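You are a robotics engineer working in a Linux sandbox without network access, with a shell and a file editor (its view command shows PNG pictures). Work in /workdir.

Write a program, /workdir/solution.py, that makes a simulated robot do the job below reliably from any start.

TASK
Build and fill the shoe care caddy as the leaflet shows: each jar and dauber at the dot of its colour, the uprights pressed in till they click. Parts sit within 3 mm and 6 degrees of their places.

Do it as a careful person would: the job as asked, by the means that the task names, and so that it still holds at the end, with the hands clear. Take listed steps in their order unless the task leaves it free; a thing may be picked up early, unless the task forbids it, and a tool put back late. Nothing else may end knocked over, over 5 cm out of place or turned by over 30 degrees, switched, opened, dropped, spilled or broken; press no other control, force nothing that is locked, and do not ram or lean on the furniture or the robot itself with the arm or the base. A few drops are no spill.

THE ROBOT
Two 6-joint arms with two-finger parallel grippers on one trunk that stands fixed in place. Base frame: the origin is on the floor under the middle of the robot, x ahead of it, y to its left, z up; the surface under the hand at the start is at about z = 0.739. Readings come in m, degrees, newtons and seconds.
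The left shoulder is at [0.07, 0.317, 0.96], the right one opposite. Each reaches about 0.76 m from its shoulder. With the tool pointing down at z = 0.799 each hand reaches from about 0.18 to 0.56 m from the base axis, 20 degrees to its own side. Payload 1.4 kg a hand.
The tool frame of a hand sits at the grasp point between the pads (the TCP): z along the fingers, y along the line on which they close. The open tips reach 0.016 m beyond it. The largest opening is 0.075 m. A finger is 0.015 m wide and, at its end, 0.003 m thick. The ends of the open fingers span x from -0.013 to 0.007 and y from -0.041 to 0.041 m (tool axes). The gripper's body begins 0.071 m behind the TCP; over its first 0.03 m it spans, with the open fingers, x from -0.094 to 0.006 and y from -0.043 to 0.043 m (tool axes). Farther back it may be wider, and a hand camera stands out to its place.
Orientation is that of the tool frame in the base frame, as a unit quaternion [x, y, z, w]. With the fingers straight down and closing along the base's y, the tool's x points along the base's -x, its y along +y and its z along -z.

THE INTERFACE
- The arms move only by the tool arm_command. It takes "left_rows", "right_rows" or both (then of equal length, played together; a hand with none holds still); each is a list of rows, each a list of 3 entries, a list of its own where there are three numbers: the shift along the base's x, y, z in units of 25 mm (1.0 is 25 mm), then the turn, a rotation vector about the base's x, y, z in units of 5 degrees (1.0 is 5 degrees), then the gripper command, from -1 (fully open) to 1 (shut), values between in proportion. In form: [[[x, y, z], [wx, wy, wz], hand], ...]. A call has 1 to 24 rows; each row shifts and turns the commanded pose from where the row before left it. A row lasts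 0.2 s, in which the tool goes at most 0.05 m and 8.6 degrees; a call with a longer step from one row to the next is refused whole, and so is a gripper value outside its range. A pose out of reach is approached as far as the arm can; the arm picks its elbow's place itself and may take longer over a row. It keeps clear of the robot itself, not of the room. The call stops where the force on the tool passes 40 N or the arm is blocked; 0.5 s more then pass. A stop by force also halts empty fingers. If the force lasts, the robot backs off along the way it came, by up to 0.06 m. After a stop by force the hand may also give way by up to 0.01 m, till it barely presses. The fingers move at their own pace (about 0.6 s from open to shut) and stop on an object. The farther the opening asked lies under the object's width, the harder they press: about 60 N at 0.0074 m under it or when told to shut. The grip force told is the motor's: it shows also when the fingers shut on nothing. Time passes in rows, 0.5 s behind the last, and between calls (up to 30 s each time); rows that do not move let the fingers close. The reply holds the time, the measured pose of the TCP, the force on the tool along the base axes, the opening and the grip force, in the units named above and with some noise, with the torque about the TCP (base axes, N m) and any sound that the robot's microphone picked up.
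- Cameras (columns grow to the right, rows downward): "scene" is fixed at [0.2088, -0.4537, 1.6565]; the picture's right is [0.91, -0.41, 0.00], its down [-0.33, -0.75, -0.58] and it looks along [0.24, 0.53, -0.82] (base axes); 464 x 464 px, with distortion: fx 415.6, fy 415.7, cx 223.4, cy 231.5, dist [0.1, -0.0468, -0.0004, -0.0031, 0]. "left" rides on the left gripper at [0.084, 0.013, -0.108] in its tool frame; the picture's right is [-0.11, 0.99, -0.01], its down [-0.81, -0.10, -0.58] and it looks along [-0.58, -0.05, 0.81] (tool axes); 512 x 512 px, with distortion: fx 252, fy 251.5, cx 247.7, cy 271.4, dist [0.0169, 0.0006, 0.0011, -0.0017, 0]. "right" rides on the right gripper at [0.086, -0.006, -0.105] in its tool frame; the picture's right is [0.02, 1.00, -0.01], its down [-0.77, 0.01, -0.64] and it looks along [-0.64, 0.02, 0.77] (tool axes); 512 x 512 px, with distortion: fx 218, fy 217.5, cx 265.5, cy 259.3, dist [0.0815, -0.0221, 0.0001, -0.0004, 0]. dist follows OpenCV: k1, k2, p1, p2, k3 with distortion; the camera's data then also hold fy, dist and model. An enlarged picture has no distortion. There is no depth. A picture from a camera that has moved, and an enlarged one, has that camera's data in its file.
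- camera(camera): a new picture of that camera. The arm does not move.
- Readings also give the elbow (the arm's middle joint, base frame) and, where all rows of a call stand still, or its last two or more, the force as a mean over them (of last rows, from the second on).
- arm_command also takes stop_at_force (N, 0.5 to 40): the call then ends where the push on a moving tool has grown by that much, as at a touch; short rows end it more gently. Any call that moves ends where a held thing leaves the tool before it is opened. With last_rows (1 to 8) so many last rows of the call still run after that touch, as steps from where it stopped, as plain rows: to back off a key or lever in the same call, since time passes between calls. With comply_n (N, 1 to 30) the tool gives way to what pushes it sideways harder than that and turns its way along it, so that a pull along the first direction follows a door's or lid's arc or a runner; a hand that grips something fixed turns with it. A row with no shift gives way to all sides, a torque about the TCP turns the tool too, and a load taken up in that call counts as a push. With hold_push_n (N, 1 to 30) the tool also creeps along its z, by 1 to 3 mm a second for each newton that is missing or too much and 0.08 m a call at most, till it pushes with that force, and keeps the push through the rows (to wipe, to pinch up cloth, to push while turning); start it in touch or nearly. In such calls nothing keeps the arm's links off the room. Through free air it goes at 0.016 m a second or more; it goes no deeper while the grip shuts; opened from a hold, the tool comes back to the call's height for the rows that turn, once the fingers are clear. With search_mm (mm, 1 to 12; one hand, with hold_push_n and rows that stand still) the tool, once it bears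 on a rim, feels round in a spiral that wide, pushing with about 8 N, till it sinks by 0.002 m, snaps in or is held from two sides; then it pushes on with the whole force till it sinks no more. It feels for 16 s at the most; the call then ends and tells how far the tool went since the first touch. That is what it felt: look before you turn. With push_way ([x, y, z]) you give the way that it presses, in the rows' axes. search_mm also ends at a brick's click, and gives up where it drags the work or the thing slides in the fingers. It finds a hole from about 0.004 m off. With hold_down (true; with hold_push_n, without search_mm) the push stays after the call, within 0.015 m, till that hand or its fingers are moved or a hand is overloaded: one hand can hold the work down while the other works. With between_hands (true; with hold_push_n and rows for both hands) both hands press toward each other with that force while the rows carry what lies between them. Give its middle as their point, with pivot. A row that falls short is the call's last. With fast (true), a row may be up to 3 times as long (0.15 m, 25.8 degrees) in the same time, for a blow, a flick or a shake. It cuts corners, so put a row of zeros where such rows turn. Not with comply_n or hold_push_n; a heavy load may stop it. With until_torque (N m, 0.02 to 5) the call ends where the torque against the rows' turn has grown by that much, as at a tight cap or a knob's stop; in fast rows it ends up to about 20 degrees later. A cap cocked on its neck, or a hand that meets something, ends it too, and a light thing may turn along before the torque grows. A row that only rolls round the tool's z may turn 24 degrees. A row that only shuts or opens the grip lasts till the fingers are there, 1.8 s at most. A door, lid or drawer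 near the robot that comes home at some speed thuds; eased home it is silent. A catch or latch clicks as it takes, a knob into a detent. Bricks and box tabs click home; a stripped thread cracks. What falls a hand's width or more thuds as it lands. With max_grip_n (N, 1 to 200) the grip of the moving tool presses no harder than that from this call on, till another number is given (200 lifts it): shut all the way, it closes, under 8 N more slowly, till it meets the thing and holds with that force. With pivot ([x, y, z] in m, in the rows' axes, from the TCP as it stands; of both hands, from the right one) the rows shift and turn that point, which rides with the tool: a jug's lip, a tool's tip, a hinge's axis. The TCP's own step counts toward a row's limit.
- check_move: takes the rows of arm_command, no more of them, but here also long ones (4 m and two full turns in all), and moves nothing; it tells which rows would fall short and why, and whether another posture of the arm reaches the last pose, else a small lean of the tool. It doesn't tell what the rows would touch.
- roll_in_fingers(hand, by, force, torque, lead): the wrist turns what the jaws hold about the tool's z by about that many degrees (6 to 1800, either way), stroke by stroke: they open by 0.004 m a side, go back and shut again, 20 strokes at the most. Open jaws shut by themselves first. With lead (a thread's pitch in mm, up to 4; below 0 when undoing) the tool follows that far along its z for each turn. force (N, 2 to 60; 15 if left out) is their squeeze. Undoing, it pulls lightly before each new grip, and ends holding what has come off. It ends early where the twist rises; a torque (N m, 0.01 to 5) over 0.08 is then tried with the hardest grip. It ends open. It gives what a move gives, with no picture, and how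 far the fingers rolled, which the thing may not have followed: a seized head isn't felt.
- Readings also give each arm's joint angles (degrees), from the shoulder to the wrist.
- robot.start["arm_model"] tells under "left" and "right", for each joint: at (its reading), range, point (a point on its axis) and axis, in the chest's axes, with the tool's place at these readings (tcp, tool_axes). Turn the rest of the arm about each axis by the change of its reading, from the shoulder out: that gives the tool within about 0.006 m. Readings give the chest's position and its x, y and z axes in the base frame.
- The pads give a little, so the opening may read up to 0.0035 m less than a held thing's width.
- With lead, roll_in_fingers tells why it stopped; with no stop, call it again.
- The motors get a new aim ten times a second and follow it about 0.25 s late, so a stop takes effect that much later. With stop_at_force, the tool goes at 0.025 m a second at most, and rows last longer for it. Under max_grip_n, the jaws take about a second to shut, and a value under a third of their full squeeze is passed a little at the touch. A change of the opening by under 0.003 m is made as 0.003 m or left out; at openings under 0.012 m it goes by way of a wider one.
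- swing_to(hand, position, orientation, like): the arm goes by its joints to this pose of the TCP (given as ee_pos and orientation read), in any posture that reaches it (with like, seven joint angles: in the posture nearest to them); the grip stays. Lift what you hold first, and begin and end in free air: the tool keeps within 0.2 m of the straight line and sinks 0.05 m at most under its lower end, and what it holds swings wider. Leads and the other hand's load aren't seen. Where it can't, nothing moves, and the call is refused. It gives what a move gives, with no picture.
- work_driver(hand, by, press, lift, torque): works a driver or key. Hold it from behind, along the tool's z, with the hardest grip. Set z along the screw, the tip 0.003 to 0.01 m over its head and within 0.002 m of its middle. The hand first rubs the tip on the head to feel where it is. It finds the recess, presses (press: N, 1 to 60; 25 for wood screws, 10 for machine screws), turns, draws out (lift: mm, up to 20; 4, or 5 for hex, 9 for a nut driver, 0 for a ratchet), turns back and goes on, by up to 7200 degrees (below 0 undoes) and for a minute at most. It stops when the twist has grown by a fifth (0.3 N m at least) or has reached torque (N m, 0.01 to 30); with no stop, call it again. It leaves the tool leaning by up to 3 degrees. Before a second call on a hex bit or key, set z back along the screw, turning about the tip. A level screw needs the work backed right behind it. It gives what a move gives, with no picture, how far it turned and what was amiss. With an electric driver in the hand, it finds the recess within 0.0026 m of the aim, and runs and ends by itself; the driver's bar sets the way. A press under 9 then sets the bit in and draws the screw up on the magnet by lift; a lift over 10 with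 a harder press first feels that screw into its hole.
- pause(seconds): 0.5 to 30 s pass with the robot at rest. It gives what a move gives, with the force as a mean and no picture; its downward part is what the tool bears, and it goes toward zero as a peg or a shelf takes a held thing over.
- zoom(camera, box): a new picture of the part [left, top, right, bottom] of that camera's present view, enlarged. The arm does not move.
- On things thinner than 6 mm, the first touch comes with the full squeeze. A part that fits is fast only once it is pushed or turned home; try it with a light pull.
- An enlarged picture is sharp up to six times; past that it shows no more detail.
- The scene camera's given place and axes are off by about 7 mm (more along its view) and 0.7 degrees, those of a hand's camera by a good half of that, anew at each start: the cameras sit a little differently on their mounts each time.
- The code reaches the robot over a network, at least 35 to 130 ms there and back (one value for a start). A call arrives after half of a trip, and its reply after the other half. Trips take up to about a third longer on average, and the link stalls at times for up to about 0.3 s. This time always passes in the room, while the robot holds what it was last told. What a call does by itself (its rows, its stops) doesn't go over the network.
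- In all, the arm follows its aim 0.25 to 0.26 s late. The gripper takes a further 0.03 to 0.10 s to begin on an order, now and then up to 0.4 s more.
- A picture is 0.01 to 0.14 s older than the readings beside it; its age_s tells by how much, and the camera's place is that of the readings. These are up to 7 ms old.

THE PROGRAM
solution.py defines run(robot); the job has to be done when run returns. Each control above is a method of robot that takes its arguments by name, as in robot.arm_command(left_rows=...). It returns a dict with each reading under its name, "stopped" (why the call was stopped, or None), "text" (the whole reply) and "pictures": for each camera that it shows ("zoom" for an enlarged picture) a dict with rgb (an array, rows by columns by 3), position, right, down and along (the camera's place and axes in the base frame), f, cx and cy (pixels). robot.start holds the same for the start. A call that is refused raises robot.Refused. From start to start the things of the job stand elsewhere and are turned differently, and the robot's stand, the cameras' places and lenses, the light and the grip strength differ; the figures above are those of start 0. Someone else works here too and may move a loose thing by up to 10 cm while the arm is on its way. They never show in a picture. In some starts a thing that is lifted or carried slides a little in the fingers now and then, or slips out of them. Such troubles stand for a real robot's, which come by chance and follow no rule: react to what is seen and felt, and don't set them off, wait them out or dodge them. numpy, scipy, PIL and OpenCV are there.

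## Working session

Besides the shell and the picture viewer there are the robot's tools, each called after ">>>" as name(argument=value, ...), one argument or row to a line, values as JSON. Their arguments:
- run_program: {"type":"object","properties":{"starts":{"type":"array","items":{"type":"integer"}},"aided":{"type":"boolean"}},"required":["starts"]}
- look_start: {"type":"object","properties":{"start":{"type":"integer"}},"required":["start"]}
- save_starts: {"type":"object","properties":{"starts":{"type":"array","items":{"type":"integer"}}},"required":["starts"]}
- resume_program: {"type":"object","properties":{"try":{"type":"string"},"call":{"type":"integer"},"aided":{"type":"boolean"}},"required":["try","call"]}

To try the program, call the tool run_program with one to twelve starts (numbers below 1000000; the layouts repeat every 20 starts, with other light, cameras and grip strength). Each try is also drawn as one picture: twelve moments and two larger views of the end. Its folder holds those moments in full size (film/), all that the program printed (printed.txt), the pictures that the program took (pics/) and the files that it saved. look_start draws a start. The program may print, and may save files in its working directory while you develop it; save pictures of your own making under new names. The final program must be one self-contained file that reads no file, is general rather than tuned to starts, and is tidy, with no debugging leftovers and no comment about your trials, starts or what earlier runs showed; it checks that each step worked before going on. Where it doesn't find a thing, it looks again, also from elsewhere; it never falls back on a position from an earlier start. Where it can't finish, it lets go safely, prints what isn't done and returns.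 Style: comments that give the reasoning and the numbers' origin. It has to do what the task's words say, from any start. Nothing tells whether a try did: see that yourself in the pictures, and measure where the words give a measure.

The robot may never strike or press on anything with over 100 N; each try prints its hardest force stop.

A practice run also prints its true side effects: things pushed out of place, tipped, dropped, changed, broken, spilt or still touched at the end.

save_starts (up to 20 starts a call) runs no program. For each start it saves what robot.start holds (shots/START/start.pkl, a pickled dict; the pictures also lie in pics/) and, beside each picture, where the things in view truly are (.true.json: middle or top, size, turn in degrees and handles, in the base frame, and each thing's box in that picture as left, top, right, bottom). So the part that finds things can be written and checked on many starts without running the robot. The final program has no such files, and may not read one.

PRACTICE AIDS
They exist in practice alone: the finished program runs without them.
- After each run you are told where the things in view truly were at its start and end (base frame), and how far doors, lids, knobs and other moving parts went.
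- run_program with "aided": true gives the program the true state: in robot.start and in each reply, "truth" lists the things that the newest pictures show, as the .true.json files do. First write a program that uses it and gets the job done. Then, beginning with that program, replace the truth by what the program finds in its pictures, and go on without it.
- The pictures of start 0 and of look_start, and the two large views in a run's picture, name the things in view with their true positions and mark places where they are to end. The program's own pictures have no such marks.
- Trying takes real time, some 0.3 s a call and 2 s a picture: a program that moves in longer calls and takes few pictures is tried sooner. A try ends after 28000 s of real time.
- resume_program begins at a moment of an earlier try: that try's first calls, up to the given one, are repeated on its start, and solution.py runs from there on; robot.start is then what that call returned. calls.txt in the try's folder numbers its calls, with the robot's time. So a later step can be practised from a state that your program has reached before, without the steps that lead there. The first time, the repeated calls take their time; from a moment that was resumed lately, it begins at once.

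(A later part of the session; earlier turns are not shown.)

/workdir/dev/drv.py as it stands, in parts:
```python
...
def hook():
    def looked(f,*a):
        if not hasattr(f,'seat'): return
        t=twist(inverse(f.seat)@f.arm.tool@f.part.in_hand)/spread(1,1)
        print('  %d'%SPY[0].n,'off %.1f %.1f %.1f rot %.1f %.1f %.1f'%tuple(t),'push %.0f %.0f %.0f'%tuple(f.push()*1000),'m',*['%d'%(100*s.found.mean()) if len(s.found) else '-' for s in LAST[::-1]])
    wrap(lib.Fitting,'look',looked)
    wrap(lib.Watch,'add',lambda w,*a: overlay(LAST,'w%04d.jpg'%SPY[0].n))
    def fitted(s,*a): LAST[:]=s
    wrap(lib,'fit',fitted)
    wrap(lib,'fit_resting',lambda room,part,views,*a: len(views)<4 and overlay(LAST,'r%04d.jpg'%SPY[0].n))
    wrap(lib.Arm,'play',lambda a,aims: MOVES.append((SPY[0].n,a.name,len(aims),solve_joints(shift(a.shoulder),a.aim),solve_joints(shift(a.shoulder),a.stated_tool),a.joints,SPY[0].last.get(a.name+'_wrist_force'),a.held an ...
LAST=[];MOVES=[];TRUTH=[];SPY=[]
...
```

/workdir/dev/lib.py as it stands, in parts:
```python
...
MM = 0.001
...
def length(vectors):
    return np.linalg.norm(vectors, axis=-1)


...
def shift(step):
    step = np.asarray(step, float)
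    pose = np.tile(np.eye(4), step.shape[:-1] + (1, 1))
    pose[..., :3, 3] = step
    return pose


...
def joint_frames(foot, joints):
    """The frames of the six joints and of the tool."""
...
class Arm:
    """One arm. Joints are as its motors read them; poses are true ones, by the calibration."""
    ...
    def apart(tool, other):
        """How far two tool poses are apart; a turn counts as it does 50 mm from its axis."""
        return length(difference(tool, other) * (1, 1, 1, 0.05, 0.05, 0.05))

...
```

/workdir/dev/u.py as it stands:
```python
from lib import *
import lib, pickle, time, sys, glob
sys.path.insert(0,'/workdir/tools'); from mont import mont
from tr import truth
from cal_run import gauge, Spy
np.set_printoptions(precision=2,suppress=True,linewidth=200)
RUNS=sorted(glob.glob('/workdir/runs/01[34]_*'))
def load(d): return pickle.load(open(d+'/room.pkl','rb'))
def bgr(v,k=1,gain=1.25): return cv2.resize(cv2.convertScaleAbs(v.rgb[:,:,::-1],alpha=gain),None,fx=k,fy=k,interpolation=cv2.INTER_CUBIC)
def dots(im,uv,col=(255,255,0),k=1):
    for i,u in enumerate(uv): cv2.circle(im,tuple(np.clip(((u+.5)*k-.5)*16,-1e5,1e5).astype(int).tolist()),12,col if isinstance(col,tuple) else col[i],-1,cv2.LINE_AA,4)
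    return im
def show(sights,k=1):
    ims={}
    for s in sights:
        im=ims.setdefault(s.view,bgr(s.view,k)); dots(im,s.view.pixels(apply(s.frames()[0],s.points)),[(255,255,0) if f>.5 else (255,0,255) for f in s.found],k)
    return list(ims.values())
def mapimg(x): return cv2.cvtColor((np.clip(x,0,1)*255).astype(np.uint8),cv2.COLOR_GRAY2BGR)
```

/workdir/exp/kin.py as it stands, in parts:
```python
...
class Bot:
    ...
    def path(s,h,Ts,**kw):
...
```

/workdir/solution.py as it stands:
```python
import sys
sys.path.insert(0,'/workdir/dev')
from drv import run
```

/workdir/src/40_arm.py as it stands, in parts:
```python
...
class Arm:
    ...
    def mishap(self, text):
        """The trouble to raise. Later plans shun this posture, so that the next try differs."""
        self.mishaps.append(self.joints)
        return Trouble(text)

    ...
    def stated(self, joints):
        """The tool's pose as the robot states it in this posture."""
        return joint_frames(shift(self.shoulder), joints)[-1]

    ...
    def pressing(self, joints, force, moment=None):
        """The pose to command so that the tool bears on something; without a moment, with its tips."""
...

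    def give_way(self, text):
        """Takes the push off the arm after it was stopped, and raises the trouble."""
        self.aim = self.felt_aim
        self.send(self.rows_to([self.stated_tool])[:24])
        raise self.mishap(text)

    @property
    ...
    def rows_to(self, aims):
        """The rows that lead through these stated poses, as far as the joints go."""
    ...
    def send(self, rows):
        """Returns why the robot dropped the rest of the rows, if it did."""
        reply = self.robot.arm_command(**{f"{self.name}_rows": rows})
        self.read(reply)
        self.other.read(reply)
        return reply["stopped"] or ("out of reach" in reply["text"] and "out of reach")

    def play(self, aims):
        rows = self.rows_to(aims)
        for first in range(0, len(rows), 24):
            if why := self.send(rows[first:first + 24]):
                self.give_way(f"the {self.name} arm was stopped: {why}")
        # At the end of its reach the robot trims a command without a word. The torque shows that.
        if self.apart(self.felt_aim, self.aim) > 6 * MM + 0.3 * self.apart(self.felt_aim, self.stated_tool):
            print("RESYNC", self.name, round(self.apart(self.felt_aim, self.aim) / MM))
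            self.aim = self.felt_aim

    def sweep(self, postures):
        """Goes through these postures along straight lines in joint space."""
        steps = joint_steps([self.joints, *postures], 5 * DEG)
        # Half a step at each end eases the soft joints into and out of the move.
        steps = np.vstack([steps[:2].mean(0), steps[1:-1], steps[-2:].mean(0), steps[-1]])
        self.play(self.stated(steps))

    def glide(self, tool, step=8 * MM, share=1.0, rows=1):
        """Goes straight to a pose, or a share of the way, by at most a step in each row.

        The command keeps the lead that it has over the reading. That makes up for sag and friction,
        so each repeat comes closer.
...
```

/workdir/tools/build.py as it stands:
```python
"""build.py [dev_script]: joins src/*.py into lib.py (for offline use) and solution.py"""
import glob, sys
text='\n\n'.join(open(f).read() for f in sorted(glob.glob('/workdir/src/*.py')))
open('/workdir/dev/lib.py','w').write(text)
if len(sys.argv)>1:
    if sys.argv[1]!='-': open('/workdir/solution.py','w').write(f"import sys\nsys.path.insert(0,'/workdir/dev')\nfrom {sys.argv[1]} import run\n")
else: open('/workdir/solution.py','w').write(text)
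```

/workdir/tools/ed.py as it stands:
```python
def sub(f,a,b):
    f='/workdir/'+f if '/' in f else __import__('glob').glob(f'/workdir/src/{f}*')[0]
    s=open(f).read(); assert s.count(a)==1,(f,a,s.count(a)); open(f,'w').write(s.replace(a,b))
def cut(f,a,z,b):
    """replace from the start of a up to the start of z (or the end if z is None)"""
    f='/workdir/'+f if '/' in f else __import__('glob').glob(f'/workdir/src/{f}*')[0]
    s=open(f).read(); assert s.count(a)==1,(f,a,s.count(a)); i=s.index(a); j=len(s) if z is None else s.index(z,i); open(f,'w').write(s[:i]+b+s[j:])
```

```bash
cd /workdir && cat src/50_room.py src/70_handle.py src/80_job.py
```

```text
# ------------------------------------------------------------------------------------------------
# What is known of the room, and how the arms get through it.
# ------------------------------------------------------------------------------------------------
CELL = 2 * MM                               # of the maps of the table
MAP_ORIGIN = np.array([-0.05, -0.85])       # the maps cover what the arms reach ahead of the robot
MAP_CELLS = (480, 850)
TALLEST = 0.19                              # an upright in its stand, and 25 mm to spare
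PARKED = (10, -12, 13, 77, 0, 0)            # hand high and drawn in, in front of its shoulder
# Free of walls before anything is seen: the robot's own stand and the space between its hands.
FREE_AT_FIRST = np.array([(x, side * y) for side in (-1, 1)
                          for x, y in ((-0.25, 0.44), (0.16, 0.44), (0.36, 0.36), (0.54, 0.2))])


class Thing:
    def __init__(self, name, shape, pose=None):
        self.name, self.shape, self.pose = name, shape, pose

    @property
    def middle(self):
        return place(self.pose, self.shape.middle)

    @property
    def corners(self):
        return apply(self.pose, self.shape.corners)

    def distance(self, points):
        return self.shape.distances(apply(inverse(self.pose), points)).min(-1)


class Part(Thing):
    """A part of the kit. Once it is in the box, it moves with the box."""

    def __init__(self, kind, colour=None, goal=None):
        self.box = None
        super().__init__(f"{colour} {kind.name}" if colour else kind.name, kind.shape)
        self.kind, self.colour = kind, colour
        self.goal = goal            # its place in the box's frame
        self.racked = True          # still as it was laid out
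        self.mates = []             # the parts that it goes onto or into
        self.done = False
        self.in_hand = None         # its pose in the tool's frame while it is held

    @property
    def pose(self):
        return self.box.pose @ self.local if self.box else self.local

    @pose.setter
    def pose(self, pose):
        self.local = inverse(self.box.pose) @ pose if self.box else pose

    def tie_to(self, box):
        self.box, self.pose = box, self.pose


def cells_at(points):
    """Indices into the maps of the table."""
    index = np.clip(np.rint((points[..., :2] - MAP_ORIGIN) / CELL), 0, np.array(MAP_CELLS) - 1)
    return tuple(np.moveaxis(index.astype(int), -1, 0))


def fill_cells(cells, points, value):
    """Fills the outline of the points on a map."""
    outline = np.rint((points[:, 1::-1] - MAP_ORIGIN[::-1]) / CELL).astype(np.int32)
    cv2.fillConvexPoly(cells, cv2.convexHull(outline), value)


def line_through(start, end):
    """An edge of an outline that runs anticlockwise: its outward normal and its offset."""
    outward = unit(end - start)[::-1] * (1, -1)
    return np.r_[outward, -start @ outward]


def beyond(edges, points):
    """How far each point is outside a convex outline on the table; negative inside."""
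    return (points[..., :2] @ edges[:, :2].T + edges[:, 2]).max(-1)


def gap_between(balls, others):
    """The narrowest gap between each set of balls and one other set."""
    centres = balls[..., :3].astype(np.float32)
    squares = ((centres ** 2).sum(-1)[..., None] + (others[:, :3] ** 2).sum(-1).astype(np.float32)
               - 2 * centres @ others[:, :3].T.astype(np.float32))
    return ((np.sqrt(np.maximum(squares, 0)) - others[:, 3].astype(np.float32)).min(-1)
            - balls[..., 3]).min(-1)


def gap_to_things(balls, things, plenty=0.05):
    """The narrowest gap between each set of balls and the things, if it is less than plenty."""
    gaps = np.full(balls.shape[:-1], plenty)
    for thing in things:
        near = length(balls[..., :3] - thing.middle) - balls[..., 3] < thing.shape.radius + plenty
        near &= balls[..., Z] - balls[..., 3] < thing.corners[:, Z].max() + plenty
        gaps[near] = np.minimum(gaps[near], thing.distance(balls[near][:, :3]) - balls[near][:, 3])
    return gaps.min(-1)


class Room:
    def __init__(self, robot):
        self.arms = left, right = Arm(robot, "left"), Arm(robot, "right")
        left.other, right.other = right, left
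        self.table = 0.739          # as the robot's description has it, till it is measured
        self.scale = 1.0
        self.box = Thing("box", box_shape(self.scale))
        self.parts = []
        self.walls = self.table_edges = ConvexHull(FREE_AT_FIRST).equations
        self.sides = []                                 # each fit of a wall: its match and its ends
        self.clutter = np.full(MAP_CELLS, TALLEST)      # heights of what is not a part of the kit
        self.racks = np.zeros(MAP_CELLS)                # heights of the racks that parts stood in
        self.bare = np.zeros(MAP_CELLS, bool)           # where the table is known to be empty
        # The robot's platform, its column, its mast and the feet of its arms, from pictures of the robot.
        self.stand = Thing("stand", Shape(1, blocks([
            (-90, 158, -433, 433, 800, 862), (-90, 90, -90, 90, 600, 800), (-75, 30, -45, 45, 862, 1700),
            (5, 125, 235, 365, 862, 990), (5, 125, -365, -235, 862, 990)])), np.eye(4))

    def things(self, but=()):
        """The box and the parts that rest at a known place."""
        held = [arm.held for arm in self.arms]
        return [thing for thing in [self.box, *self.parts]
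                if thing.pose is not None and thing not in held and thing not in but]

    def gap_to_room(self, balls, small=8 * MM):
        """Gap to the table, the walls and the clutter.

        Fingertips work right beside the parts, closer than the clutter is mapped, so low clutter
        does not count for their small balls. Nor do the 3 mm by which the walls are put too near.
        """
        clutter, fine = self.clutter[cells_at(balls)], balls[..., 3] < small
        above = balls[..., Z] - self.table - clutter * (~fine | (clutter > 0.07))
        return (np.minimum(above, 3 * MM * fine - beyond(self.walls, balls)) - balls[..., 3]).min(-1)

    def clearance(self, arm, joints, width, other=None, but=()):
        """The narrowest gap round the arm in each posture; other is the other arm's balls."""
        balls = arm.balls(joints, width)
        hand, upper_arm = balls[..., :HAND_COUNT, :], balls[..., HAND_COUNT:HAND_COUNT + 5, :]
        if other is None:
            other = arm.other.balls(arm.other.joints, arm.other.width)
        camera = hand[..., -1:, :]
        folded = (length(camera[..., :3] - upper_arm[..., :3]) - camera[..., 3] - upper_arm[..., 3])
        # The robot refuses to come within 16 mm of its other arm and within 10 mm of its stand.
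        itself = np.minimum.reduce([gap_between(balls, other) - 22 * MM, folded.min(-1) - 15 * MM,
                                    gap_to_things(hand, [self.stand], 0.09) - 14 * MM])
        return np.minimum.reduce([self.gap_to_room(balls), gap_to_things(balls, self.things(but)),
                                  itself])

    def route_clearance(self, arm, joints):
        """Like clearance, with what the hand holds."""
        gaps = self.clearance(arm, joints, arm.width if arm.held else max(arm.width, arm.opening))
        if arm.held:
            load = carry_balls(arm.frames(joints)[-1] @ arm.held.in_hand, arm.held.kind.balls)
            gaps = np.minimum.reduce([
                gaps, self.gap_to_room(load, 0), gap_to_things(load, self.things() + [self.stand]),
                gap_between(load, arm.other.balls(arm.other.joints, arm.other.width))])
        return gaps

    def route(self, arm, goal):
        """Postures that lead to the goal: straight if that is clear, else by way of others."""
        ends = np.array([arm.joints, goal])
        at_ends = self.route_clearance(arm, ends) - 2 * MM
        tools = arm.frames(ends)[-1]

        def is_clear(postures, caution=1.0):
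            steps = joint_steps(postures, 2.5 * DEG)
            away = length(arm.frames(steps)[-1][:, None, :3, 3] - tools[:, :3, 3])
            # The arm trails its aim and cuts corners: 18 mm, less only where it sets out or arrives.
            needed = np.minimum((at_ends + 0.1 * away).min(1), 18 * MM)
            return (self.route_clearance(arm, steps) > needed - (1 - caution) * np.abs(needed)).all()

        if is_clear(ends):
            return [goal]
        # A detour rises from both ends, draws in by leaning the upper arm back, and strays at random.
        for caution, wildness in itertools.product((1, 0.6), np.linspace(0.1, 1.5, 200)):
            rise, draw_in = RANDOM.uniform(0, min(1, 3 * wildness), (2, 3, 1))
            turns = (draw_in * (0, -25, 8, 10, 0, 0)
                     + RANDOM.normal(size=(3, 6)) * wildness * np.array([[4], [15], [4]]))
            detour = np.linspace(*arm.joints_for(shift(0.14 * rise[:2] * UP) @ tools), 3) + turns * DEG
            detour = np.clip(detour, JOINT_LOW + 4 * DEG, JOINT_HIGH - 4 * DEG)
            if is_clear([arm.joints, *detour, goal], caution):
                return [*detour, goal]
        raise NoWay(f"there is no clear way for the {arm.name} arm")

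    def travel(self, arm, goal):
        if np.abs(goal - arm.joints).max() > 1.5 * DEG:
            arm.sweep(self.route(arm, goal))

    def travel_to_best(self, arm, postures, worth):
        """Goes to the posture of most worth that there is a way to."""
        for goal in postures[np.argsort(-worth)[:6]]:
            with contextlib.suppress(NoWay):
                return self.travel(arm, goal)
        raise NoWay(f"there is no place for the {arm.name} hand to look from")

    def park(self, arm):
        try:
            self.travel(arm, arm.mirrored(PARKED))
        except NoWay:
            for each in (arm.other, arm):
                self.travel(each, each.mirrored(PARKED))

    def free_arms(self):
        return [arm for arm in self.arms if not arm.held]
# ------------------------------------------------------------------------------------------------
# Taking parts, sliding them and putting them down.
# ------------------------------------------------------------------------------------------------
ABOVE_TOUCH = shift(6 * MM * UP)     # the corners of leaning fingertips reach 4 mm below their middle


def close_in(room, part, leg):
    """Brings the open hand to the grip, after a last look at the part from just before it."""
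    arm, grip, part.pose = leg.arm, leg.grip["taking"], leg.start
    room.park(arm.other)
    arm.opening = opening_for(leg.grip, part.box)
    room.travel(arm, arm.joints_for(part.pose @ grip @ BACKED_OFF))
    arm.settle(part.pose @ grip @ BACKED_OFF, 3 * MM)
    # Stretched out low, far from the postures of its calibration, the arm may be 8 mm off.
    edges, pose = search_resting(room, part, [arm.look_at(part.corners, 0.02)], 2)
    print("LAST LOOK", round(edges, 2), (difference(part.pose, pose) / spread(1, 1)).round(1))
    if edges < 0.6:
        raise Trouble(f"the {part.name} is not where it was")
    part.pose = pose
    arm.settle(pose @ grip @ BACKED_OFF, 4 * MM)
    arm.glide(pose @ grip @ shift(-18 * MM * UP))
    if leg.grip["width"]:
        arm.settle(pose @ grip @ shift(-10 * MM * UP), 2 * MM)


def grasp(arm, part, grip):
    arm.settle(part.pose @ grip["taking"])
    arm.set_jaws(0)
    print("GRASP", round(arm.width * 1000, 1), round(grip["width"] * 1000, 1))
    # The pads give, so the opening reads up to 3.5 mm short.
    if not max(0.75 * grip["width"] - 2 * MM, 1.5 * MM) < arm.width < grip["width"] + 4 * MM:
        raise arm.mishap(f"the jaws closed to {arm.width / MM:.0f} mm, which is not the {part.name}")
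    arm.held, part.in_hand = part, inverse(grip["holding"])


def let_go(arm, opening=13 * MM):
    arm.held = None
    arm.set_jaws(max(arm.width + 2 * LEAVING_GAP + 2 * MM, opening))
    arm.glide(arm.tool @ BACKED_OFF)


def pick_up(room, part, leg):
    close_in(room, part, leg)
    grasp(leg.arm, part, leg.grip)
    part.racked = False
    part.tie_to(None)
    start, lift = leg.arm.tool, way_out(room, part, part.pose)
    # In short stages, each aimed anew, so that the part does not cant in its rack and lift it.
    for share in (0.15, 0.3, 0.55, 1):
        leg.arm.glide(shift(share * lift) @ start, 5 * MM)


def put_down(room, part, leg):
    arm = leg.arm
    room.park(arm.other)
    room.travel(arm, arm.joints_for(shift(LIFT) @ leg.end @ inverse(part.in_hand)))
    arm.settle(shift(8 * MM * UP) @ leg.end @ inverse(part.in_hand), 1.5 * MM)
    # The part may have slid in the fingers, so it is lowered till the arm stops following.
    free_lead = arm.lead
    for _ in range(12):
        if (arm.lead - free_lead)[Z] > -6 * MM:
            arm.glide(shift(-4 * MM * UP) @ arm.tool, 2 * MM)
    arm.play([advance(arm.stated_tool, free_lead)])
    part.pose = leg.end
    let_go(arm)


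def set_aside(room, arm):
    """Lays what the hand holds on a free spot: so that it rests if the grip allows, else as it hangs."""
    part, grip, choice = arm.held, present_grip(arm), (room.arms.index(arm), 0)
    hanging = arm.tool @ part.in_hand
    for rests in (part.kind.on_table, [shift(-apply(hanging, part.shape.corners)[:, Z].min() * UP) @ hanging]):
        spots = [Stop(room, part, grip, pose, LIFT, [part])
                 for rest in rests for pose in free_poses(room, part, rest, 25 * MM)[:60]]
        spot = min(spots, key=lambda spot: spot.costs[choice], default=None)
        if spot and spot.costs[choice] < np.inf:
            return put_down(room, part, Leg(arm, grip[0], None, spot.pose_for(choice)))
    raise Trouble(f"there is no place to lay the {part.name}")


def back_away(room, arm):
    """Gets a hand clear after a step has failed, and notes if it has lost its part."""
    if arm.held and arm.width < 1.5 * MM:
        arm.held.pose, arm.held = None, None
    if room.route_clearance(arm, arm.joints) < 8 * MM or (arm.opening == 0 and not arm.held):
        if arm.held:
            arm.glide(shift(way_out(room, arm.held, arm.tool @ arm.held.in_hand)) @ arm.tool)
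        else:
            let_go(arm)


def slide(room, part, leg):
    arm, hold = leg.arm, leg.grip["taking"]
    close_in(room, part, leg)
    if leg.grip["width"]:
        grasp(arm, part, leg.grip)
        # Rolled jaws tilt what they hold onto its rim, and that lifts the hand.
        raised = shift(max(difference(part.pose @ hold, arm.tool)[Z], 0) * UP + 2 * MM * UP)
        path = slide_path(part.pose, leg.end)
        for pose in [*path[::4], path[-1], path[-1]]:
            arm.glide(raised @ pose @ hold)
        arm.glide(shift(-2 * MM * UP) @ arm.tool)
        let_go(arm, leg.grip["opening"])
    else:
        arm.settle(ABOVE_TOUCH @ part.pose @ hold, 1.5 * MM)
        # 8 N is well over the joints' friction; about half of that is then needed to draw.
        down, along = -8 * UP, 3 * unit(difference(part.pose, leg.end)[:3])
        postures = arm.joints_for(slide_path(part.pose, leg.end) @ hold)
        arm.play([*(arm.pressing(postures[0], share * down) for share in (0.3, 0.6, 1, 1)),
                  *(arm.pressing(joints, down + along) for joints in postures),
                  *(arm.pressing(postures[-1], share * down) for share in (1, 1, 0.5, 0))])
        arm.glide(shift(30 * MM * UP) @ arm.tool)
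    part.pose = leg.end
# ------------------------------------------------------------------------------------------------
# The job.
# ------------------------------------------------------------------------------------------------
def dot_colours(room, views, dots):
    """The creams' names for three dots: red, brown and black are ever less red, in any light."""
    redness = []
    for dot in dots:
        points = apply(room.box.pose, circle(dot, 2.0) * room.scale * MM)
        redness.append(np.median([tint(view.colours_at(points))[:, 0]
                                  for view in best_views(views, points + MM * UP, [room.box], 5)]))
    return [CREAMS[rank] for rank in np.argsort(np.argsort(redness)[::-1])]


def list_parts(room, views):
    """The parts in the leaflet's order, each with its place in the box."""
    kinds = kinds_of_parts(room.scale)
    pose, room.box = room.box.pose, Part(kinds["box"])
    room.box.pose = pose
    jars = dot_colours(room, views, [(x, JAR_Y, BOX_FLOOR) for x in DOT_X])
    daubers = dot_colours(room, views, [(x + SMALL_DOT_OFFSET, DAUBER_Y, BOX_HEIGHT) for x in DOT_X])

    def part(name, x, y, z=0.0, colour=None, turn=np.eye(4)):
        return Part(kinds[name], colour, shift(np.array([x, y, BOX_FLOOR + z]) * room.scale * MM) @ turn)

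    spine = part("long divider", 0, SPINE_Y)
    ribs = [part("short divider", x, SPINE_Y - SHORT_SLOT_Y) for x in (-SHORT_X, SHORT_X)]
    filling = [part("brush", 0, BRUSH_Y),
               *[part("jar", x, JAR_Y, colour=colour) for x, colour in zip(DOT_X, jars)],
               *[part("dauber", x, DAUBER_Y, colour=colour) for x, colour in zip(DOT_X, daubers)]]
    uprights = [part("upright", x, SPINE_Y) for x in (-MORTISE_X, MORTISE_X)]
    bar = part("bar", 0, SPINE_Y, SHOULDER)
    pegs = [part("peg", x, SPINE_Y + PEG_TIP_Y, PEG_HOLE, turn=ON_SIDE) for x in (-MORTISE_X, MORTISE_X)]
    bar.mates = uprights
    for rib, peg, upright in zip(ribs, pegs, uprights):
        rib.mates, peg.mates = [spine], [upright]
    return [spine, *ribs, *filling, *uprights, bar, *pegs]


def get_ready(room):
    """Calibrates the arms and finds the box, the parts and the free table."""
    for arm in room.arms:
        # Shut jaws hide the least. Straight up is the one way known to be free.
        arm.opening = 4 * MM
        arm.play([shift(UP * max(0, room.table + 0.26 - arm.aim[Z, 3])) @ arm.aim])
    for arm in room.arms:
        room.park(arm)
    views = calibrate(room)
    learn_table_colour(room, views)
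    room.parts = list_parts(room, views)
    find_walls(room, Overview(room, views))
    look_everywhere(room, views, 4)


def place_box(room):
    for leg in plan_box_move(room):
        slide(room, room.box, leg._replace(start=room.box.pose))
        if not look_closely(room, room.box, 6):
            raise Trouble("the box is not where it was left")


def advance_part(room, part):
    """Takes a part one leg further on its way into the box."""
    if part.pose is None:
        raise Trouble(f"the {part.name} is not to be seen")
    holder = next((arm for arm in room.arms if arm.held is part), None)
    cost, leg = plan_carry(room, part, holder)
    print("PLAN", round(cost, 1), leg.arm.name, leg.end is not None)
    if cost > 4 and not (holder or part.kind.rack or part.box) and (draw := plan_draw(room, part)):
        slide(room, part, draw)
        stray = 20
    else:
        if np.isinf(cost):
            if holder or not len(part.kind.holds) or not (clearing := plan_clearing(room, part)):
                raise Trouble(f"there is no way to bring the {part.name} to its place")
            part, leg = clearing
        if not holder:
            pick_up(room, part, leg)
        if leg.end is None:
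            carry_to_seat(room, leg.arm)
            seat_part(room, leg.arm)
            return
        put_down(room, part, leg)
        stray = 5
    if not look_closely(room, part, stray):
        raise Trouble(f"the {part.name} is not where it was left")


def recover(room, failures):
    """Frees the hands and looks at everything anew; the more often it has failed, the closer."""
    for arm in room.arms:
        back_away(room, arm)
    for arm in room.arms:
        # A grip that keeps failing is given up, so that the part is taken anew.
        if arm.held and failures % 3 == 0:
            set_aside(room, arm)
    look_everywhere(room, [], min(3 + failures, 6))


def secure_uprights(room, uprights):
    """Bar and pegs may lever an upright out of its catch, and the sound does not tell which.

    The one nearest to where a hand last worked comes first, and all are pressed gently at first.
    """
    hands = np.array([arm.tool[:3, 3] for arm in room.arms])
    uprights = sorted(uprights, key=lambda upright: upright.distance(hands).min())
    for hardest, upright in itertools.product((22, 33), uprights):
        if room.arms[0].caught < len(uprights):
            press_home(room, upright, len(uprights), hardest)
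    if room.arms[0].caught < len(uprights):
        raise Trouble("an upright does not click again")


def build(room):
    """Takes the leaflet's steps in their order. Gives up when one of them has failed eight times."""
    failures, legs = collections.Counter(), collections.Counter()
    troubled = box_placed = False
    while True:
        part = next((part for part in room.parts if not part.done), None)
        uprights = [each for each in room.parts if each.kind.name == "upright" and each.done]
        try:
            if troubled:
                recover(room, failures[part])
                troubled = False
            elif not box_placed:
                box_placed = True
                place_box(room)
            elif room.arms[0].caught < len(uprights) and len(room.free_arms()) == 2:
                secure_uprights(room, uprights)
            elif part:
                legs[part] += 1
                advance_part(room, part)
            else:
                return
        except Trouble as trouble:
            print(f"Trouble: {trouble}.")
            failures[part] += 1
            troubled = True
        if failures[part] == 8 or legs[part] == 20:
            return


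def run(robot):
    room = Room(robot)
    for _ in range(3):
        try:
            get_ready(room)
            build(room)
            break
        except Trouble as trouble:
            print(f"Trouble: {trouble}.")
    for step, arm in itertools.product((back_away, set_aside, Room.park), room.arms):
        with contextlib.suppress(Trouble):
            if arm.held or step is not set_aside:
                step(room, arm)
    missing = [part.name for part in room.parts if not part.done] if room.parts else ["all parts"]
    if room.arms[0].caught < 2:
        missing.append("the uprights' click")
    print(f"Not done: {', '.join(missing)}." if missing else "The caddy is built and filled.")
```

```bash
cd /workdir && cat src/75_seat.py
```

```text
# ------------------------------------------------------------------------------------------------
# Seating. The fits leave half a millimetre, less than the arms can be trusted for, so both cameras
# measure the part against the box at every step.
# ------------------------------------------------------------------------------------------------
# Jaws centre and square what they hold; it is free only to shift and turn between the pads.
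CREEP_SPREAD = spread((1.5, 0.3, 1.5), (0.3, 2, 0.3))      # from one look to the next
GRIP_SPREAD = spread((2.5, 1.2, 2.5), (1, 3, 1))           # as it was taken
SLIP_SPREAD = spread((7, 1.2, 7), (1, 12, 1))              # when it has slid in the fingers
BOX_SPREAD = spread((2, 2, 0.01), (0.001, 0.001, 1))
SEATED_SPREAD = spread(0.8, 0.7)
LOADED_CAMERA_SPREAD = spread(2, 0.5)


class Watch:
    """A picture from each hand, with the box and the given parts in it fitted to both."""

    def __init__(self, room, points, parts):
        self.room = room
        self.views = {arm: arm.look_at(points, 0.035) for arm in room.arms}
        self.cameras = {arm: Link(view.pose, LOADED_CAMERA_SPREAD) for arm, view in self.views.items()}
        for widening, tries in ((1, 1), (4, 12)):
            self.box = Link(room.box.pose, widening * BOX_SPREAD)
            self.chains = {room.box: [self.box]} | {part: self.seated_chain(part) for part in parts}
            if best_of(tries, self.box, self.links(), lambda: self.fit(3 * MM, *self.chains), 0.7) > 0.5:
                return
        raise Trouble("the box is not where it was")

    def seated_chain(self, part, widening=1):
        return [self.box, Link(inverse(self.room.box.pose) @ seat_of(self.room, part), widening * SEATED_SPREAD)]

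    def links(self):
        return [*self.cameras.values(), *(chain[-1] for chain in self.chains.values())]

    def fit(self, tolerance, *judged):
        """Fits all things together, and returns the match of those to be judged."""
        hiding = {self.room.stand, *self.room.things(), *(arm.held for arm in self.views if arm.held)}
        sights = {thing: [Sight(view, thing.shape, self.cameras[arm], chain, hiding - {thing})
                          for arm, view in self.views.items()] for thing, chain in self.chains.items()}
        fit(sum(sights.values(), []), tolerance)
        # Each camera tells what the other one cannot, so the far one counts as much as the near one.
        sights = [sight for thing in judged for sight in sights[thing]]
        return np.average([match([sight]) for sight in sights],
                          weights=[np.clip(len(sight.points), 1, 60) ** 2 for sight in sights])

    def add(self, part, chain, tries, enough):
        """Fits one more part, which hangs on this chain of links. Returns its match."""
        self.chains[part] = chain
        best_of(tries, chain[-1], self.links(), lambda: self.fit(2 * MM, part), enough)
        part.pose = chain[0].pose @ chain[1].pose
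        return self.fit(0.8 * MM, part)

    def add_held(self, arm, sigmas, enough=0.9):
        """Fits the part in a hand, allowing it ever more freedom till it matches well enough."""
        part, to_camera = arm.held, inverse(self.views[arm].pose) @ arm.tool
        results = []
        for sigma in sigmas:
            grip = Link(to_camera @ part.in_hand, sigma, to_camera @ shift(PAD * MM * UP))
            tries = 40 if sigma is SLIP_SPREAD else 8
            # More freedom always matches a little better, so it has to earn its place.
            results.append((self.add(part, [self.cameras[arm], grip], tries, enough) - 0.04 * len(results), grip))
            if results[-1][0] > enough - 0.05:
                break
        grip = max(results, key=lambda result: result[0])[1]
        edges = self.add(part, [self.cameras[arm], grip], 1, enough)
        if edges < 0.35:
            raise Trouble(f"the {part.name} does not sit in the hand as it did")
        part.in_hand = inverse(to_camera) @ grip.pose
        return edges

    def note_poses(self):
        for thing, chain in self.chains.items():
            thing.pose = functools.reduce(np.matmul, [link.pose for link in chain])


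def seat_of(room, part):
    """The part's seat, turned to whichever of the poses that look alike is nearest to the part's."""
    seat = room.box.pose @ part.goal
    turn, count = heading(inverse(seat) @ part.pose), len(part.kind.turns)
    if count <= 2:
        turn = np.rint(turn * count / (2 * np.pi)) * 2 * np.pi / count
    return seat @ spin(Z, turn)


def is_in_place(room, part):
    """The task allows 3 mm and 6 degrees; a quarter of that is kept for the measuring error.

    Height is what the cameras measure worst, and a part that was felt to bear has no error in it.
    """
    middle = shift(part.shape.middle)
    miss = difference(seat_of(room, part) @ middle, part.pose @ middle)
    return length(miss[:3] * (1, 1, 0.6)) < 2.25 * MM and length(miss[3:]) < 4.5 * DEG


def leading_end(part):
    return part.shape.corners[part.shape.corners[:, Z] < 0.5 * MM]


def seat_for_grip(room, arm):
    """The seat of the held part, turned as suits the way it is held."""
    choice = room.arms.index(arm), 0
    stop = seat_stop(room, arm.held, present_grip(arm), room.box.pose, [])
    return stop.pose_for(choice)


def carry_to_seat(room, arm):
    """Brings the part over its seat, and posts the other hand to watch."""
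    part, grip, seat = arm.held, inverse(arm.held.in_hand), seat_for_grip(room, arm)
    # What has to be watched is how a part enters its guides, or, if it has none, how it comes to rest.
    poses = seat @ shift(np.outer((part.kind.entry * part.kind.guided, 0, part.kind.entry + HOVER), UP))
    postures = arm.joints_for(np.array([*poses @ grip, seat @ grip @ BACKED_OFF]))
    points = part.kind.balls[::3, :3]
    if part.kind.guided:
        points = np.vstack([points, np.resize(leading_end(part), (len(part.kind.balls) // 2, 3))])
    room.park(arm.other)
    room.travel(arm, postures[2])
    go_and_view(room, arm.other, apply(poses[0], points + 2 * MM * UP),
                eyes=[(arm.frames(postures[0])[-1] @ arm.mount)[:3, 3]],
                other=arm.balls(postures, arm.width))
    arm.settle(poses[2] @ grip, 2 * MM)


def wiggle(arm, frame, radius):
    """Three circles about the frame's z axis; they find an opening, and break the friction in it."""
    angles = np.linspace(0, 6 * np.pi, 23)
    steps = spin(Z, angles)[:, :3, X] * radius * np.abs(np.sin(angles / 6))[:, None] ** 0.5
    arm.play(shift(steps @ frame[:3, :3].T) @ arm.aim)


def press_till_click(arm, wanted, hardest=33):
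    """Presses the upright in the jaws down till so many catches hold.

    A push fit takes up to about 25 N, and the robot stops a call at 40 N.
    """
    start = arm.tool
    for force in (10, 16, 22, 28, 33, 33):
        if arm.caught < wanted and force <= hardest:
            joints = arm.joints_for(shift((arm.tool - start)[Z, 3] * UP) @ start)
            arm.play([arm.pressing(joints, -each * UP) for each in (force - 3, force)])
            if arm.caught < wanted and force > 25:
                wiggle(arm, np.eye(4), 3 * MM)
    # Ease off in stages, or the wrist swings back.
    arm.play([advance(arm.stated_tool, share * arm.lead) for share in (0.7, 0.4, 0.1)])


def press_home(room, upright, wanted, hardest):
    """Takes an upright that stands in its seat by its tenon, sets it straight and presses it."""
    but = [upright]
    cost, leg = slide_leg(room, upright, holds_at(room, upright, upright.pose, but), upright.pose, upright.pose, but)
    if cost < np.inf:
        close_in(room, upright, leg)
        grasp(leg.arm, upright, leg.grip)
        leg.arm.held = None
        press_till_click(leg.arm, wanted, hardest)
        let_go(leg.arm)
        check_seated(room, upright)


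class Fitting:
    """A held part on its way into its seat. Heights count from the seat, along the way in."""

    def __init__(self, room, arm):
        self.room, self.arm, self.part = room, arm, arm.held
        self.entry, self.play = self.part.kind.entry, self.part.kind.play
        self.free_lead = arm.lead
        self.expected = 0.98        # the match that the part should reach
        self.look(GRIP_SPREAD)

    def look(self, sigma=CREEP_SPREAD):
        room, arm, part = self.room, self.arm, self.part
        part.pose = arm.tool @ part.in_hand
        watch = Watch(room, part.corners, part.mates)
        # Shade lowers the match as the part goes in, but only slowly; a sudden drop is a slip.
        self.expected = max(watch.add_held(arm, [sigma, SLIP_SPREAD], self.expected - 0.08),
                            self.expected - 0.03)
        watch.note_poses()
        # The mates have play in their own seats, and the part has to follow their tops.
        strays = [place(mate.pose - seat_of(room, mate), mate.shape.size * UP) for mate in part.mates]
        seat = shift(np.mean(strays or [0 * UP], 0)) @ seat_of(room, part)
        # The seat is counted from the part as it was seen, so that the arm's remaining error drops out.
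        self.seat = arm.tool @ part.in_hand @ inverse(part.pose) @ seat

    def offsets(self):
        """Of the part's leading end from where it belongs: as last seen, plus what the arm did since."""
        end = leading_end(self.part)
        return apply(inverse(self.seat) @ self.arm.tool @ self.part.in_hand, end) - end

    @property
    def height(self):
        return self.offsets()[:, Z].mean()

    @property
    def aside(self):
        return length(self.offsets()[:, :2]).max()

    def tool_for(self, height):
        return self.seat @ shift(height * UP) @ inverse(self.part.in_hand)

    def push(self):
        """The lead that contact has built up, in the seat's axes; 10 mm are 3 to 7 N."""
        return (self.arm.lead - self.free_lead)[:3] @ self.seat[:3, :3]

    def relax(self):
        self.arm.play([advance(self.arm.stated_tool, self.free_lead)])

    def draw_out(self):
        """Straight back without turning, since the part may still be in its guides."""
        self.relax()
        way = self.seat[:3, Z] * max(self.entry + 6 * MM - self.height, 0)
        self.arm.glide(shift(way) @ self.arm.tool, 4 * MM)
        self.expected = 0.98
        self.look(GRIP_SPREAD)

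    def line_up(self, height):
        """Brings the part square over its opening. Fine moves hunt, so a few are as good as many."""
        arm = self.arm
        if arm.room(arm.joints_for(np.array([self.tool_for(0), self.tool_for(height)]))).min() < 0:
            raise Trouble(f"the wrist cannot turn the {self.part.name} square as it sits in the hand")
        arm.settle(self.tool_for(height + 3 * MM), 1.2 * MM)
        self.look()
        for _ in range(3):
            if self.aside > self.play:
                arm.settle(self.tool_for(height), 0.6 * MM)
                self.look()
        self.free_lead = arm.lead
        if self.aside > self.play + 3 * MM:
            raise arm.mishap(f"the {self.part.name} does not line up with its seat")

    def push_in(self, bottom):
        """Goes in by steps. False if the part hangs up before it is down to the given height."""
        # A peg has no floor under it, so it is aimed at its place and not beyond.
        deepest, stalls = 0 if self.part.kind.name == "peg" else -2 * MM, 0
        lined_up = self.tool_for(0)
        for _ in range(25):
            before = self.height
            self.arm.glide(self.tool_for(max(self.height - 5 * MM, deepest)), 2.5 * MM)
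            self.look()
            if self.height < 0.5 * MM or (self.height < bottom and self.push()[Z] < -4 * MM):
                return True
            if self.height > max(before - MM, bottom):
                wiggle(self.arm, self.seat, (3 + 1.5 * stalls) * MM)
                self.look()
            stalls = stalls + 1 if self.height > max(before - MM, bottom) else 0
            jammed = stalls > 2 or length(self.push()[:2]) > 10 * MM or self.push()[Z] < -20 * MM
            if jammed or length(difference(lined_up, self.tool_for(0))[3:]) > 10 * DEG:
                break
        return self.height < bottom

    def lower(self):
        """No walls guide a jar or the brush, so it is centred while it barely clears the floor."""
        for height, rounds in ((9 * MM, 1), (1.5 * MM, 4)):
            for allowed in np.linspace(0.8, 1.6, rounds) * MM:
                for _ in range(6):
                    # Once it bears on something, more corrections would only drag the box along.
                    if length(self.push()) > 12 * MM:
                        height = self.height + 1.5 * MM
                        self.relax()
                    if self.aside > allowed or abs(self.height - height) > 1.5 * MM:
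                        self.arm.correct(self.tool_for(height))
                self.look()
                if self.aside < allowed + 0.3 * MM and self.height < height + 2 * MM:
                    break
        return self.height < 7 * MM


def check_seated(room, part):
    watch = Watch(room, part.corners, part.mates)
    edges = watch.add(part, [watch.box, Link(part.local, 2 * SEATED_SPREAD)], 6, 0.85)
    watch.note_poses()
    print("SEATED", round(edges, 2), (twist(inverse(seat_of(room, part)) @ part.pose) / spread(1, 1)).round(1))
    return edges > 0.35 and is_in_place(room, part)


def seat_part(room, arm):
    """Puts the held part in, lets go, and looks whether it sits right."""
    fitting, part, wanted = Fitting(room, arm), arm.held, arm.caught + 1
    # An upright's catch holds it about 1.5 mm up until it is pressed.
    bottom = {"upright": 3.5, "peg": 1.8}.get(part.kind.name, 2.5) * MM
    for _ in range(4):
        fitting.line_up(fitting.entry + 2.5 * MM)
        if fitting.push_in(bottom) if part.kind.guided else fitting.lower():
            break
        fitting.draw_out()
    else:
        raise arm.mishap(f"the {part.name} hangs up short of its seat")
    if part.kind.name == "upright":
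        press_till_click(arm, wanted)
    if part.kind.guided:
        fitting.relax()
    part.tie_to(room.box)
    let_go(arm)
    if not check_seated(room, part):
        raise Trouble(f"the {part.name} does not sit in its place")
    if part.kind.name == "upright" and arm.caught < wanted:
        raise Trouble("the upright did not click")
    part.done = True
```

```bash
cd /workdir && cat dev/mv.py | head -40; cat > tmp/a.py <<'E'
import sys,pickle,glob; sys.path.insert(0,'dev')
from lib import *
np.set_printoptions(precision=1,suppress=True,linewidth=200)
for f in sorted(glob.glob('runs/028*/moves.pkl')+glob.glob('runs/029*/moves.pkl')):
    M=pickle.load(open(f,'rb'))
    out=[]
    for m in M:
        n,name,k,aim,st=m[:5]
        if k>=8:
            sh=shift(np.array([0.06,0.3*(1 if name=='left' else -1),0.96]))
            A=joint_frames(sh,aim)[-1];S=joint_frames(sh,st)[-1]
            if S[2,3]>0.9: out.append(Arm.apart(A,S)*1000)
    out=np.array(out); print(f,len(out),np.percentile(out,[10,50,90,99,100]))
E
python tmp/a.py
```

```text
"""mv.py run [a b]: moves of these calls, or those where the lead first grew large"""
from u import *
import gzip
def cp(run,n):
    f=max((f for f in glob.glob(f'/workdir/runs/{run}/cp*.pkl') if int(f.split('cp')[-1][:-4])<=n),key=lambda f:int(f.split('cp')[-1][:-4]),default=None) or min(glob.glob(f'/workdir/runs/{run}/cp*.pkl'),key=len)
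    return pickle.load(gzip.open(f))
if __name__=='__main__':
  for d in sorted(glob.glob('/workdir/runs/'+sys.argv[1]+'*')):
    run=d[14:]; M=pickle.load(open(d+'/moves.pkl','rb')); J={}; last=-99; room=cp(run,9999); print(run)
    for m in M:
        J[m[1]]=m[5]; lead=(m[3]-m[4])/DEG; big=abs(lead[:3]).max()>3.5
        if (int(sys.argv[2])<=m[0]<=int(sys.argv[3])) if len(sys.argv)>2 else big and m[0]-last>25:
            a=room.arms[m[1]=='right']; A=a.balls(m[5],m[8]); B=a.other.balls(J.get(a.other.name,a.other.joints),.01)
            D=length(A[:,None,:3]-B[:,:3])-A[:,None,3]-B[:,3]; i=np.array(cheapest(D))-HAND_COUNT; S=room.stand.distance(A[:,:3])-A[:,3]; S[HAND_COUNT:HAND_COUNT+3]=9
            print(m[0],m[1][0],m[2],'q',*(m[5]/DEG).astype(int),'lead',*lead.round().astype(int),'F%.0f'%length(np.array(m[6])),m[7] or '','arms %d'%(D.min()*1000),*i,'stand %d'%(S.min()*1000),S.argmin()-HAND_COUNT,'tcp',*(a.frames(m[5])[-1][:3,3]*1000).astype(int))
        if big: last=m[0]
runs/028_start0/moves.pkl 108 [1.1 2.3 4.4 5.9 8.4]
runs/028_start15/moves.pkl 98 [1.1 2.5 4.5 6.1 6.5]
runs/028_start16/moves.pkl 145 [ 1.3  2.7  5.6 29.7 30. ]
runs/028_start17/moves.pkl 92 [1.1 2.3 4.4 6.2 6.4]
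runs/028_start18/moves.pkl 106 [1.3 2.3 4.5 6.6 7.2]
runs/028_start19/moves.pkl 197 [ 1.3  2.9 16.3 42.9 43.9]
runs/028_start34/moves.pkl 141 [ 1.1  2.7 12.  49.  49.8]
```

```bash
cd /workdir && cat > tmp/e.py <<'E'
import sys; sys.path.insert(0,'tools')
from ed import *
cut('40','        # At the end of its reach the robot trims','\n    def sweep','')
sub('40','''        self.play(self.stated(steps))
''','''        self.play(self.stated(steps))
        # In free air the reading ends within 8 mm of the command. If it does not, the robot has
        # trimmed a command at the end of its reach, which it does without a word.
        if self.apart(self.stated_tool, self.aim) > 11 * MM:
            self.aim = self.stated_tool
''')
cut('40','    @property\n    def felt_aim','    @property\n    def mount','''    def give_way(self, text):
        """Takes the push off the arm, and raises the trouble."""
        self.send(self.rows_to([self.stated_tool])[:24])
        raise self.mishap(text)

''')
sub('40','''                self.give_way(f"the {self.name} arm was stopped: {why}")
''','''                # The command now stands somewhere short of the aim. A force beyond the joints'
                # friction tells where; else it is about where the arm is.
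                pull = -self.wrench * (length(self.wrench[0]) > 15)
                self.aim = self.pressing(self.joints, *pull)
                self.give_way(f"the {self.name} arm was stopped: {why}")
''')
E
python tmp/e.py; sed -i 's/,difference(a.aim,a.felt_aim))))/)))/' dev/drv.py; grep -n "MOVES.append" dev/drv.py | cut -c200-; grep -n "felt_aim" -r src dev/drv.py; sed -n '/def send/,/def glide/p' src/40_arm.py
```

```text
_wrist_force'),a.held and a.held.name,a.width)))
    def send(self, rows):
        """Returns why the robot dropped the rest of the rows, if it did."""
        reply = self.robot.arm_command(**{f"{self.name}_rows": rows})
        self.read(reply)
        self.other.read(reply)
        return reply["stopped"] or ("out of reach" in reply["text"] and "out of reach")

    def play(self, aims):
        rows = self.rows_to(aims)
        for first in range(0, len(rows), 24):
            if why := self.send(rows[first:first + 24]):
                # The command now stands somewhere short of the aim. A force beyond the joints'
                # friction tells where; else it is about where the arm is.
                pull = -self.wrench * (length(self.wrench[0]) > 15)
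                self.aim = self.pressing(self.joints, *pull)
                self.give_way(f"the {self.name} arm was stopped: {why}")

    def sweep(self, postures):
        """Goes through these postures along straight lines in joint space."""
        steps = joint_steps([self.joints, *postures], 5 * DEG)
        # Half a step at each end eases the soft joints into and out of the move.
        steps = np.vstack([steps[:2].mean(0), steps[1:-1], steps[-2:].mean(0), steps[-1]])
        self.play(self.stated(steps))
        # In free air the reading ends within 8 mm of the command. If it does not, the robot has
        # trimmed a command at the end of its reach, which it does without a word.
        if self.apart(self.stated_tool, self.aim) > 11 * MM:
            self.aim = self.stated_tool

    def glide(self, tool, step=8 * MM, share=1.0, rows=1):
```

```bash
cd /workdir && python tools/build.py drv && cat dev/cfg.txt
```

```text
dict()
```

>>> run_program(
  starts=[32,34],
  aided=true,
)

```text
start 32: the program ran to its end; ended at 1886 s after 1309 calls; force stops 0; side effects: none; picture: runs/031_start32/film.png
truly, at the start (base frame, m): caddy box middle [0.457, -0.274, 0.755], turned -134.0 degrees; long divider middle [0.26, -0.445, 0.756], turned -127.0 degrees; short divider middle [0.186, -0.4, 0.756], turned 143.0 degrees; short divider middle [0.22, -0.426, 0.756], turned 143.0 degrees; shine brush middle [0.197, -0.588, 0.76], turned -17.0 degrees; handle bar middle [0.256, -0.149, 0.745], turned 59.0 degrees; black cream jar middle [0.526, 0.207, 0.76], turned 47.0 degrees; black cream dauber middle [0.426, 0.167, 0.794], turned 1.0 degrees; brown cream jar middle [0.724, -0.167, 0.76], turned 73.0 degrees; brown cream dauber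 middle [0.397, 0.115, 0.794], turned 99.0 degrees; red cream jar middle [0.749, 0.071, 0.76], turned -175.0 degrees; red cream dauber middle [0.368, 0.063, 0.794], turned 132.0 degrees; peg middle [0.37, -0.471, 0.748], turned -119.0 degrees; peg middle [0.345, -0.515, 0.748], turned -119.0 degrees; upright middle [0.482, 0.123, 0.822], turned -121.0 degrees; upright middle [0.435, 0.039, 0.822], turned 61.0 degrees
truly, at the end (base frame, m): caddy box middle [0.457, -0.274, 0.755], turned -134.0 degrees; long divider middle [0.451, -0.267, 0.76], turned 46.0 degrees; short divider middle [0.454, -0.22, 0.76], turned -134.0 degrees; short divider middle [0.403, -0.272, 0.76], turned -134.0 degrees; shine brush middle [0.476, -0.292, 0.769], turned 46.0 degrees; handle bar middle [0.45, -0.268, 0.877], turned 46.0 degrees; black cream jar middle [0.477, -0.192, 0.769], turned -72.0 degrees; black cream dauber middle [0.561, -0.273, 0.797], turned -57.0 degrees; brown cream jar middle [0.425, -0.242, 0.769], turned 57.0 degrees; brown cream dauber middle [0.509, -0.325, 0.797], turned 56.0 degrees; red cream jar middle [0.373, -0.295, 0.769], turned 157.0 degrees; red cream dauber middle [0.459, -0.377, 0.797], turned -120.0 degrees; peg middle [0.537, -0.17, 0.89], turned -134.0 degrees; peg middle [0.355, -0.356, 0.89], turned -134.0 degrees; upright middle [0.36, -0.361, 0.825], turned 46.0 degrees; upright middle [0.542, -0.175, 0.825], turned 46.0 degrees

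start 34: the program ran to its end; ended at 1658 s after 1198 calls; force stops 0; side effects: none; picture: runs/031_start34/film.png
truly, at the start (base frame, m): caddy box middle [0.513, -0.052, 0.753], turned -107.0 degrees; long divider middle [0.492, -0.324, 0.754], turned -93.0 degrees; short divider middle [0.413, -0.329, 0.754], turned 177.0 degrees; short divider middle [0.453, -0.331, 0.754], turned 177.0 degrees; shine brush middle [0.521, -0.492, 0.758], turned 1.0 degrees; handle bar middle [0.65, -0.058, 0.743], turned -99.0 degrees; black cream jar middle [0.416, 0.352, 0.758], turned -168.0 degrees; black cream dauber middle [0.421, 0.19, 0.789], turned -112.0 degrees; brown cream jar middle [0.698, 0.314, 0.758], turned -107.0 degrees; brown cream dauber middle [0.471, 0.286, 0.789], turned -28.0 degrees; red cream jar middle [0.549, 0.352, 0.758], turned 140.0 degrees; red cream dauber middle [0.446, 0.238, 0.789], turned -110.0 degrees; peg middle [0.606, -0.288, 0.748], turned -120.0 degrees; peg middle [0.579, -0.334, 0.748], turned -120.0 degrees; upright middle [0.523, 0.247, 0.814], turned 62.0 degrees; upright middle [0.482, 0.168, 0.814], turned 62.0 degrees
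truly, at the end (base frame, m): caddy box middle [0.376, -0.012, 0.753], turned 38.0 degrees; long divider middle [0.381, -0.019, 0.757], turned -142.0 degrees; short divider middle [0.373, -0.062, 0.757], turned 38.0 degrees; short divider middle [0.425, -0.02, 0.757], turned 38.0 degrees; shine brush middle [0.361, 0.008, 0.765], turned 39.0 degrees; handle bar middle [0.381, -0.018, 0.865], turned -142.0 degrees; black cream jar middle [0.35, -0.085, 0.766], turned 20.0 degrees; black cream dauber middle [0.282, -0.001, 0.792], turned 46.0 degrees; brown cream jar middle [0.401, -0.044, 0.766], turned -100.0 degrees; brown cream dauber middle [0.335, 0.04, 0.792], turned -66.0 degrees; red cream jar middle [0.454, -0.002, 0.766], turned 131.0 degrees; red cream dauber middle [0.387, 0.082, 0.792], turned 123.0 degrees; peg middle [0.29, -0.097, 0.877], turned 37.0 degrees; peg middle [0.479, 0.05, 0.877], turned 35.0 degrees; upright middle [0.287, -0.092, 0.817], turned 39.0 degrees; upright middle [0.475, 0.056, 0.817], turned 38.0 degrees
```

```bash
cd /workdir && tools/L 031; cat tools/L
```

```text
031_start32 ...............{BOX 162 13.3 [11.4 11.6]} |289di R7.8via .|369di R5.2via .|513ja Linf .|535ja L3.9 (SEATED 0.88 [ 1.7 0.5 0.6 0.1 0.1 -0.]) |577ja R4.1 |630ja Linf .|663ja Linf .|688ja L5.0 .|1117ba R1.8 {!! 1166 heard: pop} |1251pe R1.9 {The caddy is built and filled.}
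lo1.4 br1.0 ba1.1 sh1.2 up1.0 pe1.5 sh1.1 up0.8 pe1.4 ja1.8 da1.0 ja1.4 da0.7 ja1.8 da0.2
031_start34 ...............{BOX 576 19.5 [10.9 11.1]} .|503ja L5.7 .|576ja Linf .|988ba R7.1 .|1003ba R3.4 {!! 1045 heard: pop, pop} |1123pe R2.5 {The caddy is built and filled.}
lo0.9 br0.7 ba1.0 sh0.9 up0.5 pe1.0 sh0.6 up0.7 pe0.7 ja1.6 da1.0 ja0.7 da1.0 ja1.3 da0.6
#!/usr/bin/env python3
"""L run : outline of the logs of runs with this prefix;  L run a b : all lines of calls a..b"""
import sys,glob,re,os
for d in sorted(glob.glob('/workdir/runs/'+sys.argv[1]+'*')):
    L=open(d+'/log.txt').read().splitlines(); n=0; out=[]
    if len(sys.argv)>2:
        for l in L:
            m=re.match(r'(?:  |CHECKPOINT |!! )(\d+)',l); n=int(m[1]) if m else n
            if int(sys.argv[2])<=n<=int(sys.argv[3]): print(re.sub(' +',' ',l))
        continue
    for l in L:
        w=l.split(); l=re.sub(' +',' ',l)
        if l.startswith(' ') or w[0] in('GRASP',) or l.endswith('heard: snap, snap') or l.endswith('heard: snap'): continue
        if w[0]=='CLOSE':
            e=float(re.search(r' ([\d.]+) \[',l)[1]); out.append('.' if e>.78 else '(%s%d)'%(''.join(x[:2] for x in l[6:].split(' 0')[0].split()),e*100))
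        elif w[0]=='CHECKPOINT': out.append('|%s%s'%(w[1],w[-3][:2]))
        elif w[0]=='PLAN': out.append(w[2][0].upper()+w[1]+('' if w[3]=='False' else 'via'))
        elif w[0]=='LAST':
            if float(w[2])<.8: out.append('(%s)'%l)
        elif w[0]=='SEATED':
            v=[float(x) for x in re.search(r'\[(.*)\]',l)[1].split()]
            if float(w[1])<.7 or max(map(abs,v[:3]))>1.4: out.append('(%s)'%l)
        else: out.append('{%s}'%l.replace('Trouble: the ','').replace('stopped in ','')[:260 if 'CRASH' in l else 64])
    text=' '.join(out).replace('. ','.').replace('Trouble: there is no way to bring the','noway')
    if not os.environ.get('ALL'): text=re.sub(r'\|\d+\w\w [LR][0-3]\.\d (?=\|)','',text)
    print(d[14:],text[:int(os.environ.get('N',800))])
    if os.path.exists(d+'/truth.pkl'): sys.stdout.flush(); os.system('python /workdir/tools/score.py %s | cut -d" " -f2-'%d[14:])
```

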